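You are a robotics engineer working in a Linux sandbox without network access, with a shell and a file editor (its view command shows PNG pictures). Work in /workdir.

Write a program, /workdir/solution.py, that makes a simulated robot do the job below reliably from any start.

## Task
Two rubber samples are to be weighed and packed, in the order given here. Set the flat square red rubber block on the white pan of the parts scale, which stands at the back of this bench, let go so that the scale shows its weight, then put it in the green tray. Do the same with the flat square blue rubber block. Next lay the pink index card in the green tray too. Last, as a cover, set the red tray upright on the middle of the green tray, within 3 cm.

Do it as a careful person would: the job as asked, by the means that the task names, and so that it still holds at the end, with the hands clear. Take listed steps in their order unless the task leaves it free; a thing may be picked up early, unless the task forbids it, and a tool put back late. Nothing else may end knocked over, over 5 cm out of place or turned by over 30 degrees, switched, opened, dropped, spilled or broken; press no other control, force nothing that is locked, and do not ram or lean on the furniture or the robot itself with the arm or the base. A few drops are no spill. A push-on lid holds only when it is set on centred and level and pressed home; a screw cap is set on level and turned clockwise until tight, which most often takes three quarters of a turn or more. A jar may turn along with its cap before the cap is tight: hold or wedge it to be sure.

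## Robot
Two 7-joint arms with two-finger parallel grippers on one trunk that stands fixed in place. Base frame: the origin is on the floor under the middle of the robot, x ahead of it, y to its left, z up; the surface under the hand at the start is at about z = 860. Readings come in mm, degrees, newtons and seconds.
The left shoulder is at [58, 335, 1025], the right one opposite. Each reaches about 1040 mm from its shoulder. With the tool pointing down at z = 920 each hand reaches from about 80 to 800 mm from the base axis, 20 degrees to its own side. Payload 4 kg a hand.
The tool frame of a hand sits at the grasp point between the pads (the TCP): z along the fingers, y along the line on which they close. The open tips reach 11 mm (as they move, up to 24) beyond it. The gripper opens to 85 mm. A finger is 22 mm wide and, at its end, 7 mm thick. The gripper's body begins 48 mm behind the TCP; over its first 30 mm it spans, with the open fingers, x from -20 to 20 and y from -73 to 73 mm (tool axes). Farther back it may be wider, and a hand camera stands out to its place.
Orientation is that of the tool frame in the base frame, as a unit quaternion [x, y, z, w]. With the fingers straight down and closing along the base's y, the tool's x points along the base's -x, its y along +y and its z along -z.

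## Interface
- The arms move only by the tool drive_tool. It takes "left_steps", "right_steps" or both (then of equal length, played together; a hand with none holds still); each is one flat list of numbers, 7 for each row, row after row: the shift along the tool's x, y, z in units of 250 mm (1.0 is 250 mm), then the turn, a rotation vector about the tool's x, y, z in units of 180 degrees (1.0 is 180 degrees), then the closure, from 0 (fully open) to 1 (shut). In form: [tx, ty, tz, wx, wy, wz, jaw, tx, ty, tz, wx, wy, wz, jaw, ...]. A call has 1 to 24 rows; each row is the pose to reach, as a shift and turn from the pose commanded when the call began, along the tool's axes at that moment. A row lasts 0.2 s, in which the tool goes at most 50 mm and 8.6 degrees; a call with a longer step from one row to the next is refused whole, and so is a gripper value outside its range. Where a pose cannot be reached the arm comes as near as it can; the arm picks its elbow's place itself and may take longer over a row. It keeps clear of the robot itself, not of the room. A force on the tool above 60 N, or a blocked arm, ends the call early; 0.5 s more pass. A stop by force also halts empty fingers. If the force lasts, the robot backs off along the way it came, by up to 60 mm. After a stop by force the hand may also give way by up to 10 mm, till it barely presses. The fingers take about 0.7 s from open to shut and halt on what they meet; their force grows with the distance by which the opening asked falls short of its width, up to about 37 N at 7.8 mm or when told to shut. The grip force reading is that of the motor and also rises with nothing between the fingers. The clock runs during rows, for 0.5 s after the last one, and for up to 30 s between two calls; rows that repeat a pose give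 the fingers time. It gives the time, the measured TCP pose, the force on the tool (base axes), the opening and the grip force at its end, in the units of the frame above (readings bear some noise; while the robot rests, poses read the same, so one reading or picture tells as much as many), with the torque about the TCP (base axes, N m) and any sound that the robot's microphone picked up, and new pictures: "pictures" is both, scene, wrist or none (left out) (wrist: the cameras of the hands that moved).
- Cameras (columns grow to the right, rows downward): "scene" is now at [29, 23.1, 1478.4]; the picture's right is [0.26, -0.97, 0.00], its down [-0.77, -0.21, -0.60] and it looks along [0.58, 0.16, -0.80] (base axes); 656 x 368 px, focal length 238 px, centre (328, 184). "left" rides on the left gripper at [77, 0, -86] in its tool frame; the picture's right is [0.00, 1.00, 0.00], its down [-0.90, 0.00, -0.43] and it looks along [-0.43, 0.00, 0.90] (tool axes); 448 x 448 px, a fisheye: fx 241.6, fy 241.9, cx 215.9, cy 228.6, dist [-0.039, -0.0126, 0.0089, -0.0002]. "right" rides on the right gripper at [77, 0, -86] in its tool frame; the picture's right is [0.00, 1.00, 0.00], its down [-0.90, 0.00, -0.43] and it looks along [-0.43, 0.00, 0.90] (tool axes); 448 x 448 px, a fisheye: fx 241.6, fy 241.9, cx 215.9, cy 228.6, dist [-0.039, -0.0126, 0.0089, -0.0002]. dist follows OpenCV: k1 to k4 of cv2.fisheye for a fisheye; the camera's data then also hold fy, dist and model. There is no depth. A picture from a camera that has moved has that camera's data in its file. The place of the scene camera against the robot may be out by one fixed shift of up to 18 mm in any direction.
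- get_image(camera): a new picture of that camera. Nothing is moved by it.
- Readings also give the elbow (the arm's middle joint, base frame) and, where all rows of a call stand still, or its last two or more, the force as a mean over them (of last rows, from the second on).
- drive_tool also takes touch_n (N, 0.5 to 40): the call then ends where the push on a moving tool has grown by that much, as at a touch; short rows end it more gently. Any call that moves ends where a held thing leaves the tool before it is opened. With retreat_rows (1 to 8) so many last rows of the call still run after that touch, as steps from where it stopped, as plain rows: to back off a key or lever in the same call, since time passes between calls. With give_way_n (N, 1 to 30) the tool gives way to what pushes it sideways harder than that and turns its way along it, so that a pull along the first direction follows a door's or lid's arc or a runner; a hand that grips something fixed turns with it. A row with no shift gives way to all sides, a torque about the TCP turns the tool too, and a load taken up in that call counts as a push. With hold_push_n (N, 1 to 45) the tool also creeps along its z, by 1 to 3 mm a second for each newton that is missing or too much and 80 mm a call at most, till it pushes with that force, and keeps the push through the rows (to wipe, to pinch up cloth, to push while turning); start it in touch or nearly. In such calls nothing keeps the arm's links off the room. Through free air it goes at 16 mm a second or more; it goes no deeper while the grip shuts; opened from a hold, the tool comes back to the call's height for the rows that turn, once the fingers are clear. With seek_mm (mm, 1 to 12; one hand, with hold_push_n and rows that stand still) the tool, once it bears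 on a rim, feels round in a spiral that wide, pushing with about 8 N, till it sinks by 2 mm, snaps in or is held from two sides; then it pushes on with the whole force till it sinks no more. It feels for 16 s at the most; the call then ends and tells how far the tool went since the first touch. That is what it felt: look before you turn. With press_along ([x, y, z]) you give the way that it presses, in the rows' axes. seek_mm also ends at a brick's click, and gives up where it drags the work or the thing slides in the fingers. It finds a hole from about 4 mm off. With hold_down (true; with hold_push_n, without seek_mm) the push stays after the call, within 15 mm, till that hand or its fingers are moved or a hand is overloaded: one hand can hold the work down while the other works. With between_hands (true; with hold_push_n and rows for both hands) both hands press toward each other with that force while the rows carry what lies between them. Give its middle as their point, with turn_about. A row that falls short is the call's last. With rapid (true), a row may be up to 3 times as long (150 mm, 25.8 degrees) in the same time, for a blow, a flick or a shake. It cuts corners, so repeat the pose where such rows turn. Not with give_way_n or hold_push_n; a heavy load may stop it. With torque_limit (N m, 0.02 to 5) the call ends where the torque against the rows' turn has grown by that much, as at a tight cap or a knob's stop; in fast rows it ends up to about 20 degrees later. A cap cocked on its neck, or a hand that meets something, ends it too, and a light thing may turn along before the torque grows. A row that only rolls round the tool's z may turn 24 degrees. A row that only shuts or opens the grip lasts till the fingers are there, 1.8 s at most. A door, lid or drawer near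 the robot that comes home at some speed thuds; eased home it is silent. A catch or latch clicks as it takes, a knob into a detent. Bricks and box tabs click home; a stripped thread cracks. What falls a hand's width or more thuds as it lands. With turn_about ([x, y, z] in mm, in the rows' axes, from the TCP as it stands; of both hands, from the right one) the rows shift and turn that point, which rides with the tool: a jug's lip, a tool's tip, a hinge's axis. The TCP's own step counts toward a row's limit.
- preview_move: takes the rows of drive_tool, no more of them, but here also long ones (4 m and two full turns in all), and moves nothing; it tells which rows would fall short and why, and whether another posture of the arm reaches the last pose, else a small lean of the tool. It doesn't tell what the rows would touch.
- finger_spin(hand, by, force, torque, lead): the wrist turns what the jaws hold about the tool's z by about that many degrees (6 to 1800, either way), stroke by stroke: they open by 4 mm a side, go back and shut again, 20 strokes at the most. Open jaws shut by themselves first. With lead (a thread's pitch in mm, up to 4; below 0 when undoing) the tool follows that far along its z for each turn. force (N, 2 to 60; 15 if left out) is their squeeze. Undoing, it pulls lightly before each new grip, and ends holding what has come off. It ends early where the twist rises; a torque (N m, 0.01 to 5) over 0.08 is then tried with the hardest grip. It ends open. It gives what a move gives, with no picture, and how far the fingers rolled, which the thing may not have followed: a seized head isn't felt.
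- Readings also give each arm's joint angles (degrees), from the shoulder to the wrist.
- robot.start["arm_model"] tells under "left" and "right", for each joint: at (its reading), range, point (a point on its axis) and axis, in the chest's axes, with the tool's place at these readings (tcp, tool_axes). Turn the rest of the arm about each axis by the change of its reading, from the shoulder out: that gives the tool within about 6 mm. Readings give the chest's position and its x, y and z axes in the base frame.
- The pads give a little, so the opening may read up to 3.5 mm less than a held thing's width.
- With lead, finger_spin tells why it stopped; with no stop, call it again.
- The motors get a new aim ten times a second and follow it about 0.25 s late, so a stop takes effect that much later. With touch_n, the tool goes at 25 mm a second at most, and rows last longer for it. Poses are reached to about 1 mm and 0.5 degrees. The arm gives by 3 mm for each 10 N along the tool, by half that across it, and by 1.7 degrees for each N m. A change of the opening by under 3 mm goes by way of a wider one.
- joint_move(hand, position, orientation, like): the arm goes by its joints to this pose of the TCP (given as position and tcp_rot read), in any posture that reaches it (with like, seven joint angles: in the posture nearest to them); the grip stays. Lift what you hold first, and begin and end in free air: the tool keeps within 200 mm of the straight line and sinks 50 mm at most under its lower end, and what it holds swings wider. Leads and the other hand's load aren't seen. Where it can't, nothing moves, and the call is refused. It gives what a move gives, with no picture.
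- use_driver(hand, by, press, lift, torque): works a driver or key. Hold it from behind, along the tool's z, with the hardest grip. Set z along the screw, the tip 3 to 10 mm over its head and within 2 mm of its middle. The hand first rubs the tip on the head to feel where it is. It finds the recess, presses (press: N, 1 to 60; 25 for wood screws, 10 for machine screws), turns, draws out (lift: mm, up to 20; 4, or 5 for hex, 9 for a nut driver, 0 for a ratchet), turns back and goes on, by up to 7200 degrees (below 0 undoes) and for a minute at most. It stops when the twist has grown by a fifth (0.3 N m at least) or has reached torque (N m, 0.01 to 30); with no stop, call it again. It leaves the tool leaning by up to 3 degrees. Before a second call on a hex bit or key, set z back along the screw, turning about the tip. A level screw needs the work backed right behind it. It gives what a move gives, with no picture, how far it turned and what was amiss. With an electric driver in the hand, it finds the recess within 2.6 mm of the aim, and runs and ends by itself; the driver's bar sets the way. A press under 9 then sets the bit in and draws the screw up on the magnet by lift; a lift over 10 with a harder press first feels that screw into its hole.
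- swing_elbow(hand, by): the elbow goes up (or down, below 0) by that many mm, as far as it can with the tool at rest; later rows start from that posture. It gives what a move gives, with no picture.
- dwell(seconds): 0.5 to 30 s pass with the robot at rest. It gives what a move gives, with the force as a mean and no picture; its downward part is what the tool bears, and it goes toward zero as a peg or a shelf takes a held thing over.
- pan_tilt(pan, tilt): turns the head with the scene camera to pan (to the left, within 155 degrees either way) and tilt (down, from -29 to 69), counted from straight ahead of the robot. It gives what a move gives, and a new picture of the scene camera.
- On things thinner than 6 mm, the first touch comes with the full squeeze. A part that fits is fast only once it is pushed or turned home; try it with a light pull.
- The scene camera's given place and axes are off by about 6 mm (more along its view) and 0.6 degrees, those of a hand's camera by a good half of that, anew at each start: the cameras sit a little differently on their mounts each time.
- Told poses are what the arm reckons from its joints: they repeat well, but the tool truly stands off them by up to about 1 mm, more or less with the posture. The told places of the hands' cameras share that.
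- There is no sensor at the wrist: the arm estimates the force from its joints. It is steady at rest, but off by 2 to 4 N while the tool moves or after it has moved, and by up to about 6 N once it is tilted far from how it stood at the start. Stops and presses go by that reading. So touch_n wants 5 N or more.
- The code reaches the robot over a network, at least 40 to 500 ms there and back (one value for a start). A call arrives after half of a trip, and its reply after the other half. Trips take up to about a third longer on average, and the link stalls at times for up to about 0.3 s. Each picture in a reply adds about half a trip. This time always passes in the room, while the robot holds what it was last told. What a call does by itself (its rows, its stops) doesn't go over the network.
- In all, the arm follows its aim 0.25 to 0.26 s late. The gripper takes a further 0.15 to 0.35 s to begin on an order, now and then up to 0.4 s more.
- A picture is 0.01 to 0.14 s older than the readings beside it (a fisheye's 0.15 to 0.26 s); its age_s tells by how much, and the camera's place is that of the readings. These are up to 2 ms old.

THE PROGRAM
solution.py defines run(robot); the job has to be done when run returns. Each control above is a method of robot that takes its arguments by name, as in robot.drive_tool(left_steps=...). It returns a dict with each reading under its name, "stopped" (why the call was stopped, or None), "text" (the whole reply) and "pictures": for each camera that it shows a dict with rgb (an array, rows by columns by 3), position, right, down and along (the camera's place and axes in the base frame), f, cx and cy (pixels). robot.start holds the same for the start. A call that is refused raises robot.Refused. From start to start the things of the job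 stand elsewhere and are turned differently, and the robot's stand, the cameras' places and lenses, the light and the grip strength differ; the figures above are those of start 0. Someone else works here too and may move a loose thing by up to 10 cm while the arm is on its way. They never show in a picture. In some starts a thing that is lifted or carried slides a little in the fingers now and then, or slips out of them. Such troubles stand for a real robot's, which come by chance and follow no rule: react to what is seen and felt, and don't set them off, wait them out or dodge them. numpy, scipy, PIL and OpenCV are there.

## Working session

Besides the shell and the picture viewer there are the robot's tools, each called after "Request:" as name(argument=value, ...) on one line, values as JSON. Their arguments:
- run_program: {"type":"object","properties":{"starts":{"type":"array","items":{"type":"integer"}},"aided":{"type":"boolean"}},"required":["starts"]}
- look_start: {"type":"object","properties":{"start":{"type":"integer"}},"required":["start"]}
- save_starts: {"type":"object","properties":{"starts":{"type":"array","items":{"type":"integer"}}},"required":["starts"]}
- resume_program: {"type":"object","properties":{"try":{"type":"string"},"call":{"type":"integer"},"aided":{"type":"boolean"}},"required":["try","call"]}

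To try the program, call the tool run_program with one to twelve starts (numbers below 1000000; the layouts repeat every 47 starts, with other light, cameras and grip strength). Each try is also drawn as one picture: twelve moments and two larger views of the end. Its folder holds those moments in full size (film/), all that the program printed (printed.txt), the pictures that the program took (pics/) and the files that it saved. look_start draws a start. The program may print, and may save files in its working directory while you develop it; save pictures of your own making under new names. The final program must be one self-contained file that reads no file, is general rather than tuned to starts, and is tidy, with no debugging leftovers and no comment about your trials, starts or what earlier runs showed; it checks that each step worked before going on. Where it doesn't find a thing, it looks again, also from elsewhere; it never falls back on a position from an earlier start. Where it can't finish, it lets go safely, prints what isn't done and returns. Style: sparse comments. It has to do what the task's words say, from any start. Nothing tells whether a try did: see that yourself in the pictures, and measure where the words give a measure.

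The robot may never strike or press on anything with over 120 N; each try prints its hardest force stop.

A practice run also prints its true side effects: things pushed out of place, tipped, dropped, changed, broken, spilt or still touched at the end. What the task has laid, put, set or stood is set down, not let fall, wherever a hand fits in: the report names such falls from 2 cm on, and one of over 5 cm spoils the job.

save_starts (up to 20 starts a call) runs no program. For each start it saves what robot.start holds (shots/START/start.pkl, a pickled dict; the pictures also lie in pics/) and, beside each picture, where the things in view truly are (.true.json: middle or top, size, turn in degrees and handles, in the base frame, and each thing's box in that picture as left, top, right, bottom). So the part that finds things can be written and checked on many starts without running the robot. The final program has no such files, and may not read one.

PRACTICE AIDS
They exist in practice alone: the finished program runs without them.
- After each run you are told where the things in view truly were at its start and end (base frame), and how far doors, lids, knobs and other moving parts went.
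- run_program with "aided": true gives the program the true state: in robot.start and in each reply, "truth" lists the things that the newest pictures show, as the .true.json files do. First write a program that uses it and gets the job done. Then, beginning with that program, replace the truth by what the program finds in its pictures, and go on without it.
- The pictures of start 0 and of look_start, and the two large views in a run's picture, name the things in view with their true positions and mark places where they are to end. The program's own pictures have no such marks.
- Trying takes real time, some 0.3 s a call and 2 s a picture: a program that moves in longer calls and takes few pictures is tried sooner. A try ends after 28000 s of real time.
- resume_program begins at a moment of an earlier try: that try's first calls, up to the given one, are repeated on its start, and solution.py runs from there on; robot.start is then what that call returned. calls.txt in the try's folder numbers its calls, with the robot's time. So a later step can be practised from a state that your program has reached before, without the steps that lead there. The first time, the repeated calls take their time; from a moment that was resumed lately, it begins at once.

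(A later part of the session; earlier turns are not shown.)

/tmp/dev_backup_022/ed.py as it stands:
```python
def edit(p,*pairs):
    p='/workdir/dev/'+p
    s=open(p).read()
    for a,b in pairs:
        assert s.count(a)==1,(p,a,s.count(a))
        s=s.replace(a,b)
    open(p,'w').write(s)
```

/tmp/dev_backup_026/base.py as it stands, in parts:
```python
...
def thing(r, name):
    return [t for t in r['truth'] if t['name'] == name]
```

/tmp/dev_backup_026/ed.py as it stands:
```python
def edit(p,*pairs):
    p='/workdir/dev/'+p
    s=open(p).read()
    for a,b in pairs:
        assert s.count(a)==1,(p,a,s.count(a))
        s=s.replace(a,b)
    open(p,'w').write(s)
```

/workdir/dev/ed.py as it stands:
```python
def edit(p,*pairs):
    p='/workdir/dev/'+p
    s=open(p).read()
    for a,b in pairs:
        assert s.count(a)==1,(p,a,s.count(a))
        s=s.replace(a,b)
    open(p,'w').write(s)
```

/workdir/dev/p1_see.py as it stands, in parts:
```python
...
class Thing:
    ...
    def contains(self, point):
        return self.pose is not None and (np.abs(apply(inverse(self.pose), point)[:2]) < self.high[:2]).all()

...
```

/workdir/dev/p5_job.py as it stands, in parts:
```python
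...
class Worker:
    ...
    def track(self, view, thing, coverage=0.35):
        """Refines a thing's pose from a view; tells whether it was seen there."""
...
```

Request:
run_program(starts=[955,969,972,974,978,979,980], aided=true)

```text
start 955: the program crashed; ended at 79 s after 40 calls; force stops 0; side effects: none; picture: runs/032_start955/film.png
truly, at the start (base frame, mm): rubber sample middle [863.0, 181.0, 868.0], turned 135.0 degrees; parts scale pan top [485.0, -255.0, 898.0], turned -180.0 degrees; green parts tray middle [717.0, 75.0, 877.0], turned 69.0 degrees; rubber sample middle [373.0, 114.0, 868.0], turned 91.0 degrees; index card middle [362.0, 221.0, 861.0], turned -97.0 degrees; red parts tray middle [418.0, -42.0, 877.0], turned 24.0 degrees; parts scale power switch middle [358.0, -188.0, 927.0], turned to 44.0 degrees (shut 0.0, open 44.0); parts scale tare button middle [305.0, -189.0, 917.0], slid to -0.0 (shut 0.0, open 3.0); parts scale hold button middle [252.0, -189.0, 917.0], slid to -0.0 (shut 0.0, open 3.0); rubber stamp middle [240.0, 100.0, 899.0], turned -180.0 degrees; nose cone middle [240.0, -84.0, 897.0], turned 177.0 degrees; parts scale load cell middle [485.0, -255.0, 895.0], slid to 0.0 (shut -1.0, open 4.0); parts scale cord middle [296.0, -414.0, 874.0]; servo tester pulse dial middle [693.0, -186.0, 921.0], turned to 0.0 degrees (shut 0.0, open 100.0); parts scale plug middle [285.0, -496.0, 960.0], turned 180.0 degrees
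truly, at the end (base frame, mm): rubber sample middle [485.0, -259.0, 906.0], turned 99.0 degrees; parts scale pan top [485.0, -255.0, 898.0], turned -180.0 degrees; green parts tray middle [717.0, 75.0, 877.0], turned 69.0 degrees; rubber sample middle [373.0, 114.0, 868.0], turned 91.0 degrees; index card middle [362.0, 221.0, 861.0], turned -97.0 degrees; red parts tray middle [418.0, -42.0, 877.0], turned 24.0 degrees; parts scale load cell middle [485.0, -255.0, 895.0], slid to 0.0 (shut -1.0, open 4.0); parts scale tare button middle [305.0, -189.0, 917.0], slid to -0.0 (shut 0.0, open 3.0); servo tester pulse dial middle [693.0, -186.0, 921.0], turned to 0.0 degrees (shut 0.0, open 100.0); parts scale plug middle [285.0, -496.0, 960.0], turned 180.0 degrees; parts scale hold button middle [252.0, -189.0, 917.0], slid to -0.0 (shut 0.0, open 3.0); parts scale cord middle [296.0, -414.0, 874.0]; servo tester middle [770.0, -230.0, 920.0], turned 180.0 degrees; servo tester power switch middle [773.0, -179.0, 920.0], turned to -0.0 degrees (shut 0.0, open 44.0); nose cone middle [240.0, -84.0, 897.0], turned 177.0 degrees; wire reel middle [735.0, -420.0, 879.0], turned -176.0 degrees
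truly, parts that move: parts scale power switch turns from 0 (shut) to 44 (open) degrees: 44 at the start, 44 to 44 on the way, 44 at the end; parts scale tare button slides from 0 (shut) to 3 (open) mm: -0 at the start, -0 to -0 on the way, -0 at the end; parts scale hold button slides from 0 (shut) to 3 (open) mm: -0 at the start, -0 to -0 on the way, -0 at the end; parts scale load cell slides from -1 (shut) to 4 (open) mm: 0 at the start, 0 to 0.2 on the way, 0 at the end; servo tester pulse dial turns from 0 (shut) to 100 (open) degrees: 0 at the start, 0 to 0 on the way, 0 at the end; servo tester power switch turns from 0 (shut) to 44 (open) degrees: -0 at the start, -0 to -0 on the way, -0 at the end; hardness tester zero button slides from 0 (shut) to 3 (open) mm: -0 at the start, -0 to -0 on the way, -0 at the end; hardness tester ram slides from 0 (shut) to 46 (open) mm: 0 at the start, 0 to 0 on the way, 0 at the end
Traceback (most recent call last):
  File "solution.py", line 1842, in run
    try: job.run()
         ~~~~~~~^^
  File "solution.py", line 1769, in run
    self.advance(steps[0])
    ~~~~~~~~~~~~^^^^^^^^^^
  File "solution.py", line 1894, in _advance2
    return _advance(self, step)
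  File "solution.py", line 1757, in advance
    self.inspect(thing, targets()[0][0, 2, 3])
    ~~~~~~~~~~~~^^^^^^^^^^^^^^^^^^^^^^^^^^^^^^
  File "solution.py", line 1626, in inspect
    for seen in [self.green_tray] * (self.green_tray.contains(thing.foot) and not thing.wall) + [thing]:
                ~~~~~~~~~~~~~~~~~~^~~~~~~~~~~~~~~~~~~~~~~~~~~~~~~~~~~~~~~~~~~~~~~~~~~~~~~~~~~
TypeError: can't multiply sequence by non-int of type 'numpy.bool'

start 969: the program crashed; ended at 504 s after 232 calls; force stops 0; side effects: none; picture: runs/032_start969/film.png
truly, at the start (base frame, mm): rubber sample middle [870.0, 168.0, 868.0], turned -47.0 degrees; parts scale pan top [485.0, -255.0, 898.0], turned 180.0 degrees; green parts tray middle [565.0, 191.0, 877.0], turned -2.0 degrees; rubber sample middle [332.0, 242.0, 868.0], turned -166.0 degrees; index card middle [450.0, 293.0, 861.0], turned 180.0 degrees; red parts tray middle [462.0, -72.0, 877.0], turned -101.0 degrees; parts scale power switch middle [358.0, -188.0, 927.0], turned to 44.0 degrees (shut 0.0, open 44.0); parts scale tare button middle [305.0, -189.0, 917.0], slid to -0.0 (shut 0.0, open 3.0); parts scale hold button middle [252.0, -189.0, 917.0], slid to -0.0 (shut 0.0, open 3.0); rubber stamp middle [240.0, 100.0, 899.0], turned 180.0 degrees; nose cone middle [240.0, 33.0, 897.0], turned 177.0 degrees; parts scale load cell middle [485.0, -255.0, 895.0], slid to 0.0 (shut -1.0, open 4.0); servo tester pulse dial middle [693.0, -186.0, 921.0], turned to 0.0 degrees (shut 0.0, open 100.0); parts scale cord middle [295.0, -414.0, 874.0]
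truly, at the end (base frame, mm): rubber sample middle [487.0, -257.0, 906.0], turned 149.0 degrees; parts scale pan top [485.0, -255.0, 898.0], turned 180.0 degrees; green parts tray middle [565.0, 191.0, 877.0], turned -2.0 degrees; rubber sample middle [332.0, 242.0, 868.0], turned -166.0 degrees; index card middle [450.0, 293.0, 861.0], turned 180.0 degrees; red parts tray middle [503.0, -67.0, 877.0], turned -112.0 degrees; parts scale load cell middle [485.0, -255.0, 895.0], slid to 0.0 (shut -1.0, open 4.0); parts scale power switch middle [358.0, -188.0, 927.0], turned to 44.0 degrees (shut 0.0, open 44.0); servo tester pulse dial middle [693.0, -186.0, 921.0], turned to 0.0 degrees (shut 0.0, open 100.0); parts scale tare button middle [305.0, -189.0, 917.0], slid to -0.0 (shut 0.0, open 3.0); parts scale plug middle [285.0, -496.0, 960.0], turned 180.0 degrees; parts scale hold button middle [252.0, -189.0, 917.0], slid to -0.0 (shut 0.0, open 3.0); servo tester middle [770.0, -230.0, 920.0], turned 180.0 degrees; parts scale cord middle [295.0, -414.0, 874.0]; wire reel middle [735.0, -420.0, 879.0], turned -176.0 degrees; servo middle [760.0, 23.0, 878.0], turned 175.0 degrees
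truly, parts that move: parts scale power switch turns from 0 (shut) to 44 (open) degrees: 44 at the start, 44 to 44 on the way, 44 at the end; parts scale tare button slides from 0 (shut) to 3 (open) mm: -0 at the start, -0 to -0 on the way, -0 at the end; parts scale hold button slides from 0 (shut) to 3 (open) mm: -0 at the start, -0 to -0 on the way, -0 at the end; parts scale load cell slides from -1 (shut) to 4 (open) mm: 0 at the start, 0 to 0.1 on the way, 0 at the end; servo tester pulse dial turns from 0 (shut) to 100 (open) degrees: 0 at the start, 0 to 0 on the way, 0 at the end; servo tester power switch turns from 0 (shut) to 44 (open) degrees: -0 at the start, -0 to -0 on the way, -0 at the end; hardness tester zero button slides from 0 (shut) to 3 (open) mm: -0 at the start, -0 to -0 on the way, -0 at the end; hardness tester ram slides from 0 (shut) to 46 (open) mm: 0 at the start, 0 to 0 on the way, 0 at the end
Setback: the red block slipped out of the fingers.
Setback: the red block slipped out of the fingers.
Setback: the fingers did not get hold of the red block.
Setback: the fingers did not get hold of the red block.
Setback: the fingers did not get hold of the red block.
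Setback: the fingers did not get hold of the red block.
Setback: the fingers did not get hold of the red block.
Setback: the fingers did not get hold of the red block.
Traceback (most recent call last):
  File "solution.py", line 1842, in run
    try: job.run()
         ~~~~~~~^^
  File "solution.py", line 1769, in run
    self.advance(steps[0])
    ~~~~~~~~~~~~^^^^^^^^^^
  File "solution.py", line 1894, in _advance2
    return _advance(self, step)
  File "solution.py", line 1757, in advance
    self.inspect(thing, targets()[0][0, 2, 3])
    ~~~~~~~~~~~~^^^^^^^^^^^^^^^^^^^^^^^^^^^^^^
  File "solution.py", line 1626, in inspect
    for seen in [self.green_tray] * (self.green_tray.contains(thing.foot) and not thing.wall) + [thing]:
                ~~~~~~~~~~~~~~~~~~^~~~~~~~~~~~~~~~~~~~~~~~~~~~~~~~~~~~~~~~~~~~~~~~~~~~~~~~~~~
TypeError: can't multiply sequence by non-int of type 'numpy.bool'

start 972: the program crashed; ended at 127 s after 68 calls; force stops 0; side effects: none; picture: runs/032_start972/film.png
truly, at the start (base frame, mm): rubber sample middle [735.0, 129.0, 868.0], turned 121.0 degrees; parts scale pan top [485.0, -255.0, 898.0], turned 180.0 degrees; green parts tray middle [588.0, 179.0, 877.0], turned 108.0 degrees; rubber sample middle [321.0, 250.0, 868.0], turned -92.0 degrees; index card middle [420.0, 264.0, 861.0], turned 32.0 degrees; red parts tray middle [389.0, 99.0, 877.0], turned 56.0 degrees; parts scale power switch middle [358.0, -188.0, 927.0], turned to 44.0 degrees (shut 0.0, open 44.0); parts scale tare button middle [305.0, -189.0, 917.0], slid to -0.0 (shut 0.0, open 3.0); parts scale hold button middle [252.0, -189.0, 917.0], slid to -0.0 (shut 0.0, open 3.0); nose cone middle [240.0, 17.0, 897.0], turned 177.0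 degrees; parts scale load cell middle [485.0, -255.0, 895.0], slid to 0.0 (shut -1.0, open 4.0); rubber stamp middle [240.0, 100.0, 899.0], turned 180.0 degrees; servo tester pulse dial middle [693.0, -186.0, 921.0], turned to 0.0 degrees (shut 0.0, open 100.0); servo middle [760.0, 7.0, 878.0], turned 175.0 degrees; parts scale cord middle [295.0, -414.0, 874.0]; parts scale plug middle [285.0, -496.0, 960.0], turned 180.0 degrees
truly, at the end (base frame, mm): rubber sample middle [487.0, -260.0, 906.0], turned 130.0 degrees; parts scale pan top [485.0, -255.0, 898.0], turned 180.0 degrees; green parts tray middle [588.0, 179.0, 877.0], turned 108.0 degrees; rubber sample middle [321.0, 250.0, 868.0], turned -92.0 degrees; index card middle [420.0, 264.0, 861.0], turned 32.0 degrees; red parts tray middle [389.0, 99.0, 877.0], turned 56.0 degrees; parts scale load cell middle [485.0, -255.0, 895.0], slid to 0.0 (shut -1.0, open 4.0); parts scale power switch middle [358.0, -188.0, 927.0], turned to 44.0 degrees (shut 0.0, open 44.0); parts scale tare button middle [305.0, -189.0, 917.0], slid to -0.0 (shut 0.0, open 3.0); servo tester pulse dial middle [693.0, -186.0, 921.0], turned to 0.0 degrees (shut 0.0, open 100.0); parts scale plug middle [285.0, -496.0, 960.0], turned 180.0 degrees; parts scale hold button middle [252.0, -189.0, 917.0], slid to -0.0 (shut 0.0, open 3.0); parts scale cord middle [295.0, -414.0, 874.0]; servo tester middle [770.0, -230.0, 920.0], turned 180.0 degrees; servo tester power switch middle [773.0, -180.0, 920.0], turned to -0.0 degrees (shut 0.0, open 44.0); wire reel middle [735.0, -420.0, 879.0], turned -176.0 degrees
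truly, parts that move: parts scale power switch turns from 0 (shut) to 44 (open) degrees: 44 at the start, 44 to 44 on the way, 44 at the end; parts scale tare button slides from 0 (shut) to 3 (open) mm: -0 at the start, -0 to -0 on the way, -0 at the end; parts scale hold button slides from 0 (shut) to 3 (open) mm: -0 at the start, -0 to -0 on the way, -0 at the end; parts scale load cell slides from -1 (shut) to 4 (open) mm: 0 at the start, 0 to 0.2 on the way, 0 at the end; servo tester pulse dial turns from 0 (shut) to 100 (open) degrees: 0 at the start, 0 to 0 on the way, 0 at the end; servo tester power switch turns from 0 (shut) to 44 (open) degrees: -0 at the start, -0 to -0 on the way, -0 at the end; hardness tester zero button slides from 0 (shut) to 3 (open) mm: -0 at the start, -0 to -0 on the way, -0 at the end; hardness tester ram slides from 0 (shut) to 46 (open) mm: 0 at the start, 0 to 0 on the way, 0 at the end
Setback: the red block slipped out of the fingers.
Traceback (most recent call last):
  File "solution.py", line 1842, in run
    try: job.run()
         ~~~~~~~^^
  File "solution.py", line 1769, in run
    self.advance(steps[0])
    ~~~~~~~~~~~~^^^^^^^^^^
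  File "solution.py", line 1894, in _advance2
    return _advance(self, step)
  File "solution.py", line 1757, in advance
    self.inspect(thing, targets()[0][0, 2, 3])
    ~~~~~~~~~~~~^^^^^^^^^^^^^^^^^^^^^^^^^^^^^^
  File "solution.py", line 1626, in inspect
    for seen in [self.green_tray] * (self.green_tray.contains(thing.foot) and not thing.wall) + [thing]:
                ~~~~~~~~~~~~~~~~~~^~~~~~~~~~~~~~~~~~~~~~~~~~~~~~~~~~~~~~~~~~~~~~~~~~~~~~~~~~~
TypeError: can't multiply sequence by non-int of type 'numpy.bool'

start 974: the program crashed; ended at 155 s after 76 calls; force stops 0; side effects: none; picture: runs/032_start974/film.png
truly, at the start (base frame, mm): rubber sample middle [894.0, 101.0, 868.0], turned 124.0 degrees; parts scale pan top [485.0, -255.0, 898.0], turned 180.0 degrees; green parts tray middle [587.0, 95.0, 877.0], turned 37.0 degrees; rubber sample middle [245.0, 297.0, 868.0], turned -71.0 degrees; index card middle [372.0, 205.0, 861.0], turned -115.0 degrees; red parts tray middle [378.0, -33.0, 877.0], turned 179.0 degrees; parts scale power switch middle [358.0, -188.0, 927.0], turned to 44.0 degrees (shut 0.0, open 44.0); parts scale tare button middle [305.0, -189.0, 917.0], slid to -0.0 (shut 0.0, open 3.0); parts scale load cell middle [485.0, -255.0, 895.0], slid to 0.0 (shut -1.0, open 4.0); parts scale hold button middle [252.0, -189.0, 917.0], slid to -0.0 (shut 0.0, open 3.0); servo tester pulse dial middle [693.0, -186.0, 921.0], turned to 0.0 degrees (shut 0.0, open 100.0); rubber stamp middle [240.0, 100.0, 899.0], turned 180.0 degrees; nose cone middle [240.0, 10.0, 897.0], turned 177.0 degrees; parts scale cord middle [295.0, -414.0, 874.0]; servo tester power switch middle [773.0, -180.0, 920.0], turned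 to -0.0 degrees (shut 0.0, open 44.0); servo tester middle [770.0, -230.0, 920.0], turned 180.0 degrees
truly, at the end (base frame, mm): rubber sample middle [487.0, -260.0, 906.0], turned 140.0 degrees; parts scale pan top [485.0, -255.0, 898.0], turned 180.0 degrees; green parts tray middle [587.0, 95.0, 877.0], turned 37.0 degrees; index card middle [372.0, 205.0, 861.0], turned -115.0 degrees; red parts tray middle [378.0, -33.0, 877.0], turned 179.0 degrees; parts scale load cell middle [485.0, -255.0, 895.0], slid to 0.0 (shut -1.0, open 4.0); parts scale power switch middle [358.0, -188.0, 927.0], turned to 44.0 degrees (shut 0.0, open 44.0); parts scale tare button middle [305.0, -189.0, 917.0], slid to -0.0 (shut 0.0, open 3.0); servo tester pulse dial middle [693.0, -186.0, 921.0], turned to 0.0 degrees (shut 0.0, open 100.0); parts scale plug middle [285.0, -496.0, 960.0], turned 180.0 degrees; parts scale hold button middle [252.0, -189.0, 917.0], slid to -0.0 (shut 0.0, open 3.0); parts scale cord middle [295.0, -414.0, 874.0]; servo tester middle [770.0, -230.0, 920.0], turned 180.0 degrees; servo tester power switch middle [773.0, -180.0, 920.0], turned to -0.0 degrees (shut 0.0, open 44.0); wire reel middle [735.0, -420.0, 879.0], turned -176.0 degrees; nose cone middle [240.0, 10.0, 897.0], turned 177.0 degrees
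truly, parts that move: parts scale power switch turns from 0 (shut) to 44 (open) degrees: 44 at the start, 44 to 44 on the way, 44 at the end; parts scale tare button slides from 0 (shut) to 3 (open) mm: -0 at the start, -0 to -0 on the way, -0 at the end; parts scale load cell slides from -1 (shut) to 4 (open) mm: 0 at the start, 0 to 0.2 on the way, 0 at the end; parts scale hold button slides from 0 (shut) to 3 (open) mm: -0 at the start, -0 to -0 on the way, -0 at the end; servo tester pulse dial turns from 0 (shut) to 100 (open) degrees: 0 at the start, 0 to 0 on the way, 0 at the end; servo tester power switch turns from 0 (shut) to 44 (open) degrees: -0 at the start, -0 to -0 on the way, -0 at the end; hardness tester zero button slides from 0 (shut) to 3 (open) mm: -0 at the start, -0 to -0 on the way, -0 at the end; hardness tester ram slides from 0 (shut) to 46 (open) mm: 0 at the start, 0 to 0 on the way, 0 at the end
Setback: the red block slipped out of the fingers.
Traceback (most recent call last):
  File "solution.py", line 1842, in run
    try: job.run()
         ~~~~~~~^^
  File "solution.py", line 1769, in run
    self.advance(steps[0])
    ~~~~~~~~~~~~^^^^^^^^^^
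  File "solution.py", line 1894, in _advance2
    return _advance(self, step)
  File "solution.py", line 1757, in advance
    self.inspect(thing, targets()[0][0, 2, 3])
    ~~~~~~~~~~~~^^^^^^^^^^^^^^^^^^^^^^^^^^^^^^
  File "solution.py", line 1626, in inspect
    for seen in [self.green_tray] * (self.green_tray.contains(thing.foot) and not thing.wall) + [thing]:
                ~~~~~~~~~~~~~~~~~~^~~~~~~~~~~~~~~~~~~~~~~~~~~~~~~~~~~~~~~~~~~~~~~~~~~~~~~~~~~
TypeError: can't multiply sequence by non-int of type 'numpy.bool'

start 978: the program ran to its end; ended at 549 s after 215 calls; force stops 0; side effects: none; picture: runs/032_start978/film.png
truly, at the start (base frame, mm): rubber sample middle [870.0, 82.0, 868.0], turned 80.0 degrees; parts scale pan top [535.0, -255.0, 898.0], turned 180.0 degrees; green parts tray middle [725.0, 164.0, 877.0], turned 113.0 degrees; rubber sample middle [241.0, 205.0, 868.0], turned 160.0 degrees; index card middle [430.0, 202.0, 861.0], turned 122.0 degrees; red parts tray middle [474.0, 10.0, 877.0], turned -64.0 degrees; parts scale power switch middle [408.0, -188.0, 927.0], turned to 44.0 degrees (shut 0.0, open 44.0); parts scale tare button middle [355.0, -189.0, 917.0], slid to -0.0 (shut 0.0, open 3.0); parts scale hold button middle [302.0, -189.0, 917.0], slid to -0.0 (shut 0.0, open 3.0); nose cone middle [290.0, 17.0, 897.0], turned 177.0 degrees; rubber stamp middle [290.0, 100.0, 899.0], turned 180.0 degrees; parts scale load cell middle [535.0, -255.0, 895.0], slid to 0.0 (shut -1.0, open 4.0); parts scale cord middle [345.0, -414.0, 874.0]; parts scale plug middle [335.0, -496.0, 960.0], turned 180.0 degrees
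truly, at the end (base frame, mm): rubber sample middle [493.0, -309.0, 906.0], turned 13.0 degrees; parts scale pan top [535.0, -255.0, 898.0], turned 180.0 degrees; rubber sample middle [241.0, 205.0, 868.0], turned 160.0 degrees; index card middle [430.0, 202.0, 861.0], turned 122.0 degrees; red parts tray middle [474.0, 10.0, 877.0], turned -64.0 degrees; parts scale load cell middle [535.0, -255.0, 895.0], slid to 0.0 (shut -1.0, open 4.0); parts scale plug middle [335.0, -496.0, 960.0], turned 180.0 degrees; parts scale tare button middle [355.0, -189.0, 917.0], slid to -0.0 (shut 0.0, open 3.0); parts scale hold button middle [302.0, -189.0, 917.0], slid to -0.0 (shut 0.0, open 3.0); parts scale cord middle [345.0, -414.0, 874.0]; servo tester pulse dial middle [743.0, -186.0, 921.0], turned to 0.0 degrees (shut 0.0, open 100.0); servo tester middle [820.0, -230.0, 920.0], turned 180.0 degrees; wire reel middle [785.0, -420.0, 879.0], turned -176.0 degrees; nose cone middle [290.0, 17.0, 897.0], turned 177.0 degrees
truly, parts that move: parts scale power switch turns from 0 (shut) to 44 (open) degrees: 44 at the start, 44 to 44 on the way, 44 at the end; parts scale tare button slides from 0 (shut) to 3 (open) mm: -0 at the start, -0 to -0 on the way, -0 at the end; parts scale hold button slides from 0 (shut) to 3 (open) mm: -0 at the start, -0 to -0 on the way, -0 at the end; parts scale load cell slides from -1 (shut) to 4 (open) mm: 0 at the start, 0 to 0 on the way, 0 at the end; servo tester pulse dial turns from 0 (shut) to 100 (open) degrees: 0 at the start, 0 to 0 on the way, 0 at the end; servo tester power switch turns from 0 (shut) to 44 (open) degrees: -0 at the start, -0 to -0 on the way, -0 at the end; hardness tester zero button slides from 0 (shut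) to 3 (open) mm: -0 at the start, -0 to -0 on the way, -0 at the end; servo tester pointer turns from -50 (shut) to 50 (open) degrees: 0 at the start, 0 to 0 on the way, 0 at the end
Setback: the red block slipped out of the fingers.
Setback: no grasp on the red block is in reach.
Setback: no grasp on the red block is in reach.
Setback: no grasp on the red block is in reach.
Setback: no grasp on the red block is in reach.
Setback: no grasp on the red block is in reach.
Setback: no grasp on the red block is in reach.
Setback: no grasp on the red block is in reach.
Setback: no grasp on the red block is in reach.
Setback: no grasp on the red block is in reach.
Setback: no grasp on the red block is in reach.
Setback: no grasp on the red block is in reach.
Setback: no grasp on the red block is in reach.
Not done: put the red block in the green tray; weigh the blue block; put the blue block in the green tray; lay the card in the green tray; cover the green tray

start 979: the program crashed; ended at 293 s after 130 calls; force stops 0; side effects: none; picture: runs/032_start979/film.png
truly, at the start (base frame, mm): rubber sample middle [877.0, 176.0, 868.0], turned -132.0 degrees; parts scale pan top [535.0, -205.0, 898.0], turned 180.0 degrees; green parts tray middle [646.0, 112.0, 877.0], turned 83.0 degrees; rubber sample middle [329.0, 225.0, 868.0], turned -147.0 degrees; index card middle [514.0, 294.0, 861.0], turned -123.0 degrees; red parts tray middle [464.0, 86.0, 877.0], turned 60.0 degrees; parts scale power switch middle [408.0, -138.0, 927.0], turned to 44.0 degrees (shut 0.0, open 44.0); parts scale tare button middle [355.0, -139.0, 917.0], slid to -0.0 (shut 0.0, open 3.0); parts scale hold button middle [302.0, -139.0, 917.0], slid to -0.0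 (shut 0.0, open 3.0); parts scale load cell middle [535.0, -205.0, 895.0], slid to 0.0 (shut -1.0, open 4.0); rubber stamp middle [290.0, 150.0, 899.0], turned 180.0 degrees; nose cone middle [258.0, 10.0, 897.0], turned 177.0 degrees; parts scale cord middle [345.0, -364.0, 874.0]; servo tester pulse dial middle [743.0, -136.0, 921.0], turned to 0.0 degrees (shut 0.0, open 100.0); parts scale plug middle [335.0, -446.0, 960.0], turned 180.0 degrees; servo tester middle [820.0, -180.0, 920.0], turned 180.0 degrees
truly, at the end (base frame, mm): rubber sample middle [536.0, -211.0, 906.0], turned -160.0 degrees; parts scale pan top [535.0, -205.0, 898.0], turned 180.0 degrees; green parts tray middle [646.0, 112.0, 877.0], turned 83.0 degrees; rubber sample middle [329.0, 225.0, 868.0], turned -147.0 degrees; index card middle [514.0, 294.0, 861.0], turned -123.0 degrees; red parts tray middle [407.0, 17.0, 877.0], turned 60.0 degrees; parts scale load cell middle [535.0, -205.0, 895.0], slid to 0.0 (shut -1.0, open 4.0); parts scale tare button middle [355.0, -139.0, 917.0], slid to -0.0 (shut 0.0, open 3.0); servo tester pulse dial middle [743.0, -136.0, 921.0], turned to 0.0 degrees (shut 0.0, open 100.0); parts scale hold button middle [302.0, -139.0, 917.0], slid to -0.0 (shut 0.0, open 3.0); parts scale plug middle [335.0, -446.0, 960.0], turned 180.0 degrees; parts scale cord middle [345.0, -364.0, 874.0]; servo tester middle [820.0, -180.0, 920.0], turned 180.0 degrees; servo tester power switch middle [823.0, -130.0, 920.0], turned to -0.0 degrees (shut 0.0, open 44.0); wire reel middle [785.0, -370.0, 879.0], turned -176.0 degrees; servo middle [778.0, 0.0, 878.0], turned 175.0 degrees
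truly, parts that move: parts scale power switch turns from 0 (shut) to 44 (open) degrees: 44 at the start, 44 to 44 on the way, 44 at the end; parts scale tare button slides from 0 (shut) to 3 (open) mm: -0 at the start, -0 to -0 on the way, -0 at the end; parts scale hold button slides from 0 (shut) to 3 (open) mm: -0 at the start, -0 to -0 on the way, -0 at the end; parts scale load cell slides from -1 (shut) to 4 (open) mm: 0 at the start, 0 to 0.2 on the way, 0 at the end; servo tester pulse dial turns from 0 (shut) to 100 (open) degrees: 0 at the start, 0 to 0 on the way, 0 at the end; servo tester power switch turns from 0 (shut) to 44 (open) degrees: -0 at the start, -0 to -0 on the way, -0 at the end; servo tester pointer turns from -50 (shut) to 50 (open) degrees: 0 at the start, 0 to 0 on the way, 0 at the end; hardness tester zero button slides from 0 (shut) to 3 (open) mm: -0 at the start, -0 to -0 on the way, -0 at the end
Setback: the red block slipped out of the fingers.
Traceback (most recent call last):
  File "solution.py", line 1842, in run
    try: job.run()
         ~~~~~~~^^
  File "solution.py", line 1769, in run
    self.advance(steps[0])
    ~~~~~~~~~~~~^^^^^^^^^^
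  File "solution.py", line 1894, in _advance2
    return _advance(self, step)
  File "solution.py", line 1757, in advance
    self.inspect(thing, targets()[0][0, 2, 3])
    ~~~~~~~~~~~~^^^^^^^^^^^^^^^^^^^^^^^^^^^^^^
  File "solution.py", line 1626, in inspect
    for seen in [self.green_tray] * (self.green_tray.contains(thing.foot) and not thing.wall) + [thing]:
                ~~~~~~~~~~~~~~~~~~^~~~~~~~~~~~~~~~~~~~~~~~~~~~~~~~~~~~~~~~~~~~~~~~~~~~~~~~~~~
TypeError: can't multiply sequence by non-int of type 'numpy.bool'

start 980: the program crashed; ended at 161 s after 70 calls; force stops 0; side effects: none; picture: runs/032_start980/film.png
truly, at the start (base frame, mm): rubber sample middle [771.0, 97.0, 868.0], turned -10.0 degrees; parts scale pan top [485.0, -255.0, 898.0], turned 180.0 degrees; green parts tray middle [617.0, 58.0, 877.0], turned 37.0 degrees; rubber sample middle [218.0, 298.0, 868.0], turned -86.0 degrees; index card middle [518.0, 233.0, 861.0], turned -67.0 degrees; red parts tray middle [377.0, 16.0, 877.0], turned 88.0 degrees; parts scale power switch middle [358.0, -188.0, 927.0], turned to 44.0 degrees (shut 0.0, open 44.0); parts scale tare button middle [305.0, -189.0, 917.0], slid to -0.0 (shut 0.0, open 3.0); parts scale hold button middle [252.0, -189.0, 917.0], slid to -0.0 (shut 0.0, open 3.0); nose cone middle [240.0, -82.0, 897.0], turned 177.0 degrees; parts scale load cell middle [485.0, -255.0, 895.0], slid to 0.0 (shut -1.0, open 4.0); rubber stamp middle [240.0, 100.0, 899.0], turned 180.0 degrees; parts scale cord middle [295.0, -414.0, 874.0]; parts scale plug middle [285.0, -496.0, 960.0], turned 180.0 degrees; servo tester pulse dial middle [693.0, -186.0, 921.0], turned to 0.0 degrees (shut 0.0, open 100.0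)
truly, at the end (base frame, mm): rubber sample middle [488.0, -258.0, 906.0], turned 160.0 degrees; parts scale pan top [485.0, -255.0, 898.0], turned 180.0 degrees; green parts tray middle [617.0, 58.0, 877.0], turned 37.0 degrees; rubber sample middle [218.0, 298.0, 868.0], turned -86.0 degrees; index card middle [518.0, 233.0, 861.0], turned -67.0 degrees; red parts tray middle [377.0, 16.0, 877.0], turned 88.0 degrees; parts scale load cell middle [485.0, -255.0, 895.0], slid to 0.0 (shut -1.0, open 4.0); parts scale power switch middle [358.0, -188.0, 927.0], turned to 44.0 degrees (shut 0.0, open 44.0); parts scale tare button middle [305.0, -189.0, 917.0], slid to -0.0 (shut 0.0, open 3.0); servo tester pulse dial middle [693.0, -186.0, 921.0], turned to 0.0 degrees (shut 0.0, open 100.0); parts scale plug middle [285.0, -496.0, 960.0], turned 180.0 degrees; parts scale hold button middle [252.0, -189.0, 917.0], slid to -0.0 (shut 0.0, open 3.0); servo tester middle [770.0, -230.0, 920.0], turned 180.0 degrees; parts scale cord middle [295.0, -414.0, 874.0]; wire reel middle [735.0, -420.0, 879.0], turned -176.0 degrees; nose cone middle [240.0, -82.0, 897.0], turned 177.0 degrees
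truly, parts that move: parts scale power switch turns from 0 (shut) to 44 (open) degrees: 44 at the start, 44 to 44 on the way, 44 at the end; parts scale tare button slides from 0 (shut) to 3 (open) mm: -0 at the start, -0 to -0 on the way, -0 at the end; parts scale hold button slides from 0 (shut) to 3 (open) mm: -0 at the start, -0 to -0 on the way, -0 at the end; parts scale load cell slides from -1 (shut) to 4 (open) mm: 0 at the start, 0 to 0.3 on the way, 0 at the end; servo tester pulse dial turns from 0 (shut) to 100 (open) degrees: 0 at the start, 0 to 0 on the way, 0 at the end; servo tester power switch turns from 0 (shut) to 44 (open) degrees: -0 at the start, -0 to -0 on the way, -0 at the end; hardness tester zero button slides from 0 (shut) to 3 (open) mm: -0 at the start, -0 to -0 on the way, -0 at the end; hardness tester ram slides from 0 (shut) to 46 (open) mm: 0 at the start, 0 to 0 on the way, 0 at the end
Setback: the red block slipped out of the fingers.
Traceback (most recent call last):
  File "solution.py", line 1842, in run
    try: job.run()
         ~~~~~~~^^
  File "solution.py", line 1769, in run
    self.advance(steps[0])
    ~~~~~~~~~~~~^^^^^^^^^^
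  File "solution.py", line 1894, in _advance2
    return _advance(self, step)
  File "solution.py", line 1757, in advance
    self.inspect(thing, targets()[0][0, 2, 3])
    ~~~~~~~~~~~~^^^^^^^^^^^^^^^^^^^^^^^^^^^^^^
  File "solution.py", line 1626, in inspect
    for seen in [self.green_tray] * (self.green_tray.contains(thing.foot) and not thing.wall) + [thing]:
                ~~~~~~~~~~~~~~~~~~^~~~~~~~~~~~~~~~~~~~~~~~~~~~~~~~~~~~~~~~~~~~~~~~~~~~~~~~~~~
TypeError: can't multiply sequence by non-int of type 'numpy.bool'
```

```bash
cd /workdir; python3 - <<'EOF'
exec(open('dev/ed.py').read())
edit('p5_job.py',('''        for seen in [self.green_tray] * (self.green_tray.contains(thing.foot) and not thing.wall) + [thing]:
            if not self.track(view, seen):
                seen.pose = None
''','''        if not thing.wall and self.green_tray.contains(thing.foot) and not self.track(view, self.green_tray):
            self.green_tray.pose = None
        if not self.track(view, thing):
            thing.pose = None
'''))
EOF
for s in 978 979; do echo == $s; sed -n 8,42p runs/032_start$s/dev.txt | grep -v "route\|stop stopped" | cut -c1-165; done
```

```text
== 978
  33.8 #16    ranked 5 [np.float64(20.5), np.float64(21.3), np.float64(22.8)]
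  33.8 #17 grasp red block (929.1,64.3,886.6 y-5.3 t42.0) open 66   cost 0.0 cpu 0.3
  45.3 #20 track red block False (938.0,63.5,860.0 y84.7 t0.0) err [ 68.  -18.5   0. ] yaw 4.7 truetilt 0
  65.7 #29 examine red block [869.  82.] score 0.44 (868.1,82.6,859.9 y-10.0 t1.7)
  86.6 #36 examine red block [817.   5.] score 0.43 (868.9,83.0,858.7 y169.7 t1.1)
 107.3 #43 examine red block [ 903. -223.] score 0.27 (923.4,-246.5,880.0 y-98.0 t40.4)
 127.4 #50 examine red block [ 806. -225.] score 0.27 (923.7,-244.8,880.6 y-12.8 t37.8)
 147.3 #57 examine red block [ 895. -277.] score 0.28 (924.8,-247.4,878.1 y86.7 t37.3)
 183.4 #69 FOUND red block (868.7,82.5,860.0 y-9.9 t0.0) up 1.00 err [-1.3  0.5  0. ] yaw 0.1 truetilt 0
 183.4 #69    ranked 5 [np.float64(2.3), np.float64(3.2), np.float64(4.3)]
 183.4 #70 grasp red block (862.1,83.7,887.5 y-9.9 t30.0) open 66   cost 0.0 cpu 0.4
 195.0 #74 track red block True (868.8,82.3,860.0 y-9.9 t0.0) err [-1.2  0.3  0. ] yaw 0.1 truetilt 0
 198.5 #76 track red block True (868.5,82.5,860.0 y-10.0 t0.0) err [-1.5  0.5  0. ] yaw 0.0 truetilt 0
 204.1 #79 lower ends -0.7 [0.3, -0.2, 0.0] [18.1, 63.4, -1.3, 37.5, 6.9, 49.6, -11.4]
 208.8 #82 hold red block (868.3,82.6,889.1 y-9.9 t0.6) err [-1.6  0.6 -1.9] yaw 0.1 truetilt 0 open 44.1
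 208.8 #83 placement (533.9,-251.0,925.6 y-80.5 t30.6) thing (535.4,-258.3,898.0 y-80.4 t0.0) cpu 0.1
 220.4 #87 *** FORCED DROP red block (535.6,-258.6,928.3 y-80.2 t0.3) opening 0.0
 221.7 #88 *** Setback: the red block slipped out of the fingers.
 244.6 #98 examine red block [ 544. -225.] score 0.70 (492.8,-309.4,898.1 y103.7 t3.3)
 244.6 #98 FOUND red block (492.9,-308.6,898.0 y102.9 t0.0) up 1.00 err [-0.1  0.4  0. ] yaw -0.1 truetilt 0
 244.6 #98    ranked 5 [np.float64(585.4), np.float64(597.5), np.float64(613.5)]
 244.6 #98    ranked 5 [np.float64(586.4), np.float64(598.9), np.float64(615.3)]
 244.6 #98 no grasp
 244.6 #99 *** Done confirm_weighed red block
 244.6 #99 *** FALSIFIED green tray (719.3,87.3,860.0 y116.1 t0.0) by 77
 244.6 #99    ranked 5 [np.float64(606.2), np.float64(618.0), np.float64(634.0)]
 244.6 #99    ranked 5 [np.float64(586.9), np.float64(599.4), np.float64(615.8)]
 244.6 #99 no grasp
 244.6 #99 roomier (492.9,-308.6,898.0 y102.9 t0.0) (515.1,-279.0,898.0 y102.9 t0.0)
 244.6 #99 *** nudge red block False cpu 0.3
 244.6 #99 *** Setback: no grasp on the red block is in reach.
 275.4 #109 examine red block [ 490. -304.] score 0.77 (492.4,-308.5,896.6 y-167.4 t1.4)
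 275.4 #109 FOUND red block (492.8,-308.3,898.0 y-167.4 t0.0) up 1.00 err [-0.2  0.7  0. ] yaw -0.4 truetilt 0
 275.4 #109    ranked 5 [np.float64(605.3), np.float64(617.5), np.float64(634.0)]
== 979
  31.7 #16    ranked 5 [np.float64(10.6), np.float64(12.9), np.float64(13.5)]
  31.7 #17 grasp red block (856.7,84.9,887.5 y-40.1 t30.0) open 66   cost 0.0 cpu 0.4
  43.5 #20 track red block False (861.8,80.6,860.0 y49.9 t0.0) err [-15.2 -95.4   0. ] yaw 1.9 truetilt 0
  62.4 #29 examine red block [874. 175.] score 0.43 (875.7,176.6,859.8 y-132.2 t3.2)
  82.3 #36 examine red block [774.   2.] score 0.25 (777.2,9.0,873.6 y-3.9 t89.0)
 101.6 #43 examine red block [ 877. -165.] score 0.25 (924.1,-196.6,879.1 y160.1 t42.0)
 120.8 #50 examine red block [ 813. -168.] score 0.28 (925.2,-196.9,877.4 y89.2 t38.7)
 150.9 #61 examine red block [ 925. -149.] score 0.26 (923.8,-195.3,879.4 y-97.9 t43.4)
 175.7 #70 FOUND red block (875.3,177.0,860.0 y-132.1 t0.0) up 1.00 err [-1.7  1.   0. ] yaw -0.1 truetilt 0
 175.7 #70    ranked 5 [np.float64(2.5), np.float64(3.3), np.float64(4.4)]
 175.7 #71 grasp red block (870.4,181.5,887.5 y-42.1 t30.0) open 66   cost 0.0 cpu 0.5
 186.8 #75 track red block True (875.1,177.4,860.0 y-132.4 t0.0) err [-1.9  1.4  0. ] yaw -0.4 truetilt 0
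 190.0 #77 track red block True (875.0,177.3,860.0 y-132.3 t0.0) err [-2.   1.3  0. ] yaw -0.3 truetilt 0
 195.0 #80 lower ends -0.8 [-1.0, 0.8, 0.1] [-1.1, 67.2, -19.9, 31.5, -0.4, 58.1, 39.4]
 199.5 #83 hold red block (874.5,177.0,887.9 y-132.4 t0.4) err [-2.6  2.  -2.1] yaw -0.4 truetilt 0 open 44.2
 199.5 #84 placement (533.6,-203.1,927.4 y-80.5 t30.0) thing (534.3,-209.1,898.0 y-170.7 t0.0) cpu 0.1
 205.7 #87 *** FORCED DROP red block (752.8,85.0,909.1 y-143.7 t1.2) opening 0.0
 206.9 #88 *** Setback: the red block slipped out of the fingers.
 228.7 #98 examine red block [776.   2.] score 0.27 (777.6,-7.4,873.3 y175.3 t88.7)
 247.7 #105 examine red block [837. 156.] score 0.71 (837.6,156.0,859.4 y44.7 t1.4)
 247.7 #105 FOUND red block (837.8,156.3,860.0 y44.2 t0.0) up 1.00 err [-1.2  1.3  0. ] yaw 0.2 truetilt 0
 247.7 #105    ranked 5 [np.float64(1.6), np.float64(2.4), np.float64(3.3)]
 247.7 #106 grasp red block (834.0,160.2,887.5 y-45.8 t24.0) open 66   cost 0.0 cpu 0.4
 259.4 #110 track red block True (837.7,156.5,860.0 y44.2 t0.0) err [-1.3  1.5  0. ] yaw 0.2 truetilt 0
 262.6 #112 track red block True (837.5,156.7,860.0 y44.3 t0.0) err [-1.5  1.7  0. ] yaw 0.3 truetilt 0
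 267.8 #115 lower ends -0.1 [-0.2, 0.8, 0.4] [2.8, 64.3, -14.5, 34.2, -1.9, 62.7, 39.1]
 272.1 #118 hold red block (837.2,155.8,887.4 y44.2 t2.3) err [-2.   2.  -2.6] yaw 0.2 truetilt 0 open 44.2
 272.1 #119 placement (533.2,-204.5,928.3 y-70.5 t22.2) thing (534.3,-209.1,898.0 y19.3 t0.0) cpu 0.1
 280.5 #122 hold red block (533.2,-208.5,927.1 y19.1 t0.9) err [-1.9  2.6 -2.9] yaw 0.1 truetilt 2 open 44.2
 280.5 #123 placement (533.6,-205.0,928.4 y-70.1 t21.5) thing (534.3,-209.1,898.0 y19.3 t0.0) cpu 0.1
 286.5 #126 lower ends -1.4 [-0.3, 0.1, 1.8] [36.9, 48.9, -17.8, 59.3, 6.6, 53.2, 20.5]
```

```bash
cd /workdir; sed -n 8,200p runs/032_start969/dev.txt | grep -v "route\|track red tray\|examine" | cut -c1-165 | head -70
```

```text
  32.0 #17 grasp red block (864.2,172.6,887.5 y-47.0 t30.0) open 66   cost 0.0 cpu 0.5
  43.7 #20 track red block True (868.7,167.8,860.0 y43.2 t0.0) err [-1.3 -0.2  0. ] yaw 0.2 truetilt 0
  46.9 #22 track red block True (868.6,168.0,860.0 y43.0 t0.0) err [-1.4 -0.   0. ] yaw -0.0 truetilt 0
  52.0 #25 lower ends -0.2 [1.8, -0.3, 2.5] [0.7, 67.7, -13.0, 28.8, -9.5, 62.1, 46.4]
  56.7 #28 hold red block (867.8,167.4,888.2 y43.2 t1.2) err [-1.   0.3 -0.8] yaw 0.2 truetilt 0 open 44.0
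  56.7 #29 placement (484.9,-251.7,926.4 y-80.5 t31.4) thing (485.2,-259.2,898.0 y9.6 t0.0) cpu 0.1
  63.4 #32 *** FORCED DROP red block (709.0,102.9,903.1 y34.0 t2.1) opening 0.0
  64.7 #33 *** Setback: the red block slipped out of the fingers.
  86.7 #43 FOUND red block (806.0,151.1,860.0 y40.3 t0.0) up 1.00 err [-1.   0.1  0. ] yaw 0.3 truetilt 0
  86.7 #43    ranked 5 [np.float64(1.0), np.float64(1.6), np.float64(2.3)]
  86.7 #44 grasp red block (803.4,154.1,887.2 y-49.7 t17.0) open 66   cost 0.0 cpu 0.5
  97.9 #47 track red block True (806.4,151.3,860.0 y40.4 t0.0) err [-0.6  0.3  0. ] yaw 0.4 truetilt 0
 101.1 #49 track red block True (806.1,151.5,860.0 y40.3 t0.0) err [-0.9  0.5  0. ] yaw 0.3 truetilt 0
 106.4 #52 lower ends 0.3 [0.2, -1.0, 1.0] [6.9, 64.7, -8.5, 29.7, -3.2, 72.7, 40.8]
 111.1 #55 hold red block (805.4,151.3,888.3 y40.1 t1.1) err [-1.7  0.4 -1.7] yaw 0.1 truetilt 0 open 44.0
 111.1 #56 placement (483.5,-256.2,926.6 y-40.3 t16.0) thing (485.2,-259.2,898.0 y49.6 t0.0) cpu 0.1
 121.5 #60 *** FORCED DROP red block (497.5,-241.9,928.1 y48.9 t0.4) opening 0.0
 122.7 #61 *** Setback: the red block slipped out of the fingers.
 143.3 #71 FOUND red block (549.7,-159.5,885.4 y158.5 t59.9) up 0.50 err [-0.3 -0.6 -0.6] yaw 1.5 truetilt 57
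 143.3 #71    ranked 5 [np.float64(41.2), np.float64(41.4), np.float64(42.5)]
 143.3 #71    ranked 5 [np.float64(40.3), np.float64(40.8), np.float64(42.3)]
 143.3 #72 grasp red block (534.8,-138.2,919.5 y-132.8 t46.9) open 54   cost 12.5 cpu 1.6
 143.3 #72 *** nudge red block False cpu 0.0
 158.7 #76 track red block True (549.5,-159.3,885.7 y157.7 t60.5) err [-0.4 -0.3 -0.3] yaw 0.7 truetilt 57
 162.7 #78 track red block True (549.9,-159.2,885.9 y157.8 t60.7) err [ 0.1 -0.2 -0.2] yaw 0.8 truetilt 57
 166.3 #81    stop stopped in row 4 (left hand): the force on the tool changed by as much as was asked; the commanded pose now li [531.8, -136.8, 928.1] [2.2, 0.5, 3
 167.8 #81 lower ends 9.0 [2.2, 0.5, 3.7] [2.7, 47.9, -46.7, 94.7, -5.2, 13.0, 100.2]
 171.0 #83 *** Setback: the fingers did not get hold of the red block.
 195.3 #94 FOUND red block (549.5,-159.2,885.9 y157.6 t59.9) up 0.50 err [-0.5 -0.3 -0.1] yaw 0.6 truetilt 57
 195.3 #94    ranked 5 [np.float64(43.5), np.float64(44.2), np.float64(57.0)]
 195.3 #94    ranked 5 [np.float64(43.2), np.float64(44.4), np.float64(47.8)]
 195.3 #95 grasp red block (535.4,-146.5,913.1 y-112.4 t33.2) open 54   cost 9.5 cpu 1.5
 195.3 #95 *** nudge red block False cpu 0.0
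 210.3 #99 track red block True (549.4,-159.3,885.6 y157.5 t60.9) err [-0.5 -0.3 -0.5] yaw 0.5 truetilt 57
 214.2 #101 track red block True (549.8,-159.1,885.6 y158.7 t59.6) err [-0.4 -0.2 -0.3] yaw 1.7 truetilt 57
 216.7 #103    stop stopped in row 5 (left hand): the force on the tool changed by as much as was asked; the commanded pose now li [529.6, -145.3, 928.0] [-0.1, 0.6,
 218.4 #104    stop stopped in row 4 (left hand): the force on the tool changed by as much as was asked; the commanded pose now li [529.4, -145.3, 927.9] [0.0, 0.8, 
 219.8 #104 lower ends 15.9 [0.0, 0.8, 1.9] [51.1, 37.5, -3.0, 85.7, 35.7, 32.9, 32.0]
 222.9 #106 *** Setback: the fingers did not get hold of the red block.
 245.7 #116 FOUND red block (550.0,-159.4,885.8 y-22.3 t59.8) up 0.50 err [-0.1 -0.5 -0.2] yaw 0.7 truetilt 57
 245.7 #116    ranked 5 [np.float64(52.7), np.float64(67.1), np.float64(68.1)]
 245.7 #116    ranked 5 [np.float64(53.5), np.float64(67.3), np.float64(67.9)]
 245.7 #117 grasp red block (534.2,-137.8,920.0 y46.5 t47.0) open 54   cost 12.5 cpu 1.6
 245.7 #117 *** nudge red block False cpu 0.0
 258.6 #121 track red block True (549.8,-159.4,885.8 y-21.7 t59.6) err [-0.4 -0.5 -0.2] yaw 1.3 truetilt 57
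 262.7 #123 track red block True (549.8,-159.3,886.4 y-21.3 t59.4) err [-0.4 -0.5  0.5] yaw 1.7 truetilt 57
 266.5 #126    stop stopped in row 3 (left hand): the force on the tool changed by as much as was asked; the commanded pose now li [530.2, -136.4, 928.7] [1.8, 0.6, 
 267.8 #126 lower ends 8.8 [1.8, 0.6, 2.6] [22.0, 38.0, -15.2, 97.1, -66.0, 21.5, -31.2]
 271.1 #128 *** Setback: the fingers did not get hold of the red block.
 296.1 #139 FOUND red block (549.9,-159.3,886.5 y-21.1 t61.3) up 0.48 err [-0.2 -0.3  0.3] yaw 1.9 truetilt 57
 296.1 #139    ranked 5 [np.float64(26.0), np.float64(40.0), np.float64(71.6)]
 296.1 #140 grasp red block (535.4,-146.8,913.5 y68.9 t33.8) open 54   cost 9.5 cpu 0.7
 296.1 #140 *** nudge red block False cpu 0.0
 306.9 #143 track red block True (549.9,-159.6,886.2 y-20.8 t61.2) err [-0.2 -0.6  0. ] yaw 2.2 truetilt 57
 310.8 #145 track red block True (549.4,-159.6,886.1 y-22.6 t61.0) err [-0.5 -0.6  0. ] yaw 0.4 truetilt 57
 313.4 #147    stop stopped in row 4 (left hand): the force on the tool changed by as much as was asked; the commanded pose now li [526.7, -144.2, 929.7] [1.0, -0.3,
 314.9 #148    stop stopped in row 3 (left hand): the force on the tool changed by as much as was asked; the commanded pose now li [526.3, -143.8, 929.2] [0.3, -0.7,
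 316.2 #148 lower ends 18.5 [0.3, -0.7, 1.7] [71.9, 39.1, 31.9, 88.0, -8.6, 27.4, -112.3]
 319.3 #150 *** Setback: the fingers did not get hold of the red block.
 344.6 #161 FOUND red block (549.9,-159.5,886.1 y158.7 t60.7) up 0.49 err [-0.2 -0.5  0. ] yaw 1.7 truetilt 57
 344.6 #161    ranked 5 [np.float64(71.2), np.float64(74.2), np.float64(75.6)]
 344.6 #161    ranked 5 [np.float64(71.6), np.float64(73.5), np.float64(73.8)]
 344.6 #162 grasp red block (544.6,-142.2,902.7 y47.3 t47.3) open 54   cost 2.0 cpu 1.8
 344.6 #162 *** nudge red block False cpu 0.0
 356.8 #165 track red block True (549.9,-159.7,885.4 y159.3 t60.7) err [-0.3 -0.7 -0.7] yaw 2.3 truetilt 57
 360.9 #167 track red block True (549.5,-159.3,885.7 y156.7 t59.3) err [-0.4 -0.4 -0.2] yaw -0.3 truetilt 57
 363.3 #169    stop stopped in row 3 (left hand): the force on the tool changed by as much as was asked; the commanded pose now li [527.7, -136.6, 931.7] [0.6, 0.2, 
 364.6 #170    stop stopped in row 3 (left hand): the force on the tool changed by as much as was asked; the commanded pose now li [527.5, -136.3, 931.6] [1.9, 1.0, 
 365.9 #170 lower ends 34.2 [1.9, 1.0, 3.3] [27.1, 37.0, -7.0, 96.1, -67.3, 27.2, -31.1]
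 369.0 #172 *** Setback: the fingers did not get hold of the red block.
```

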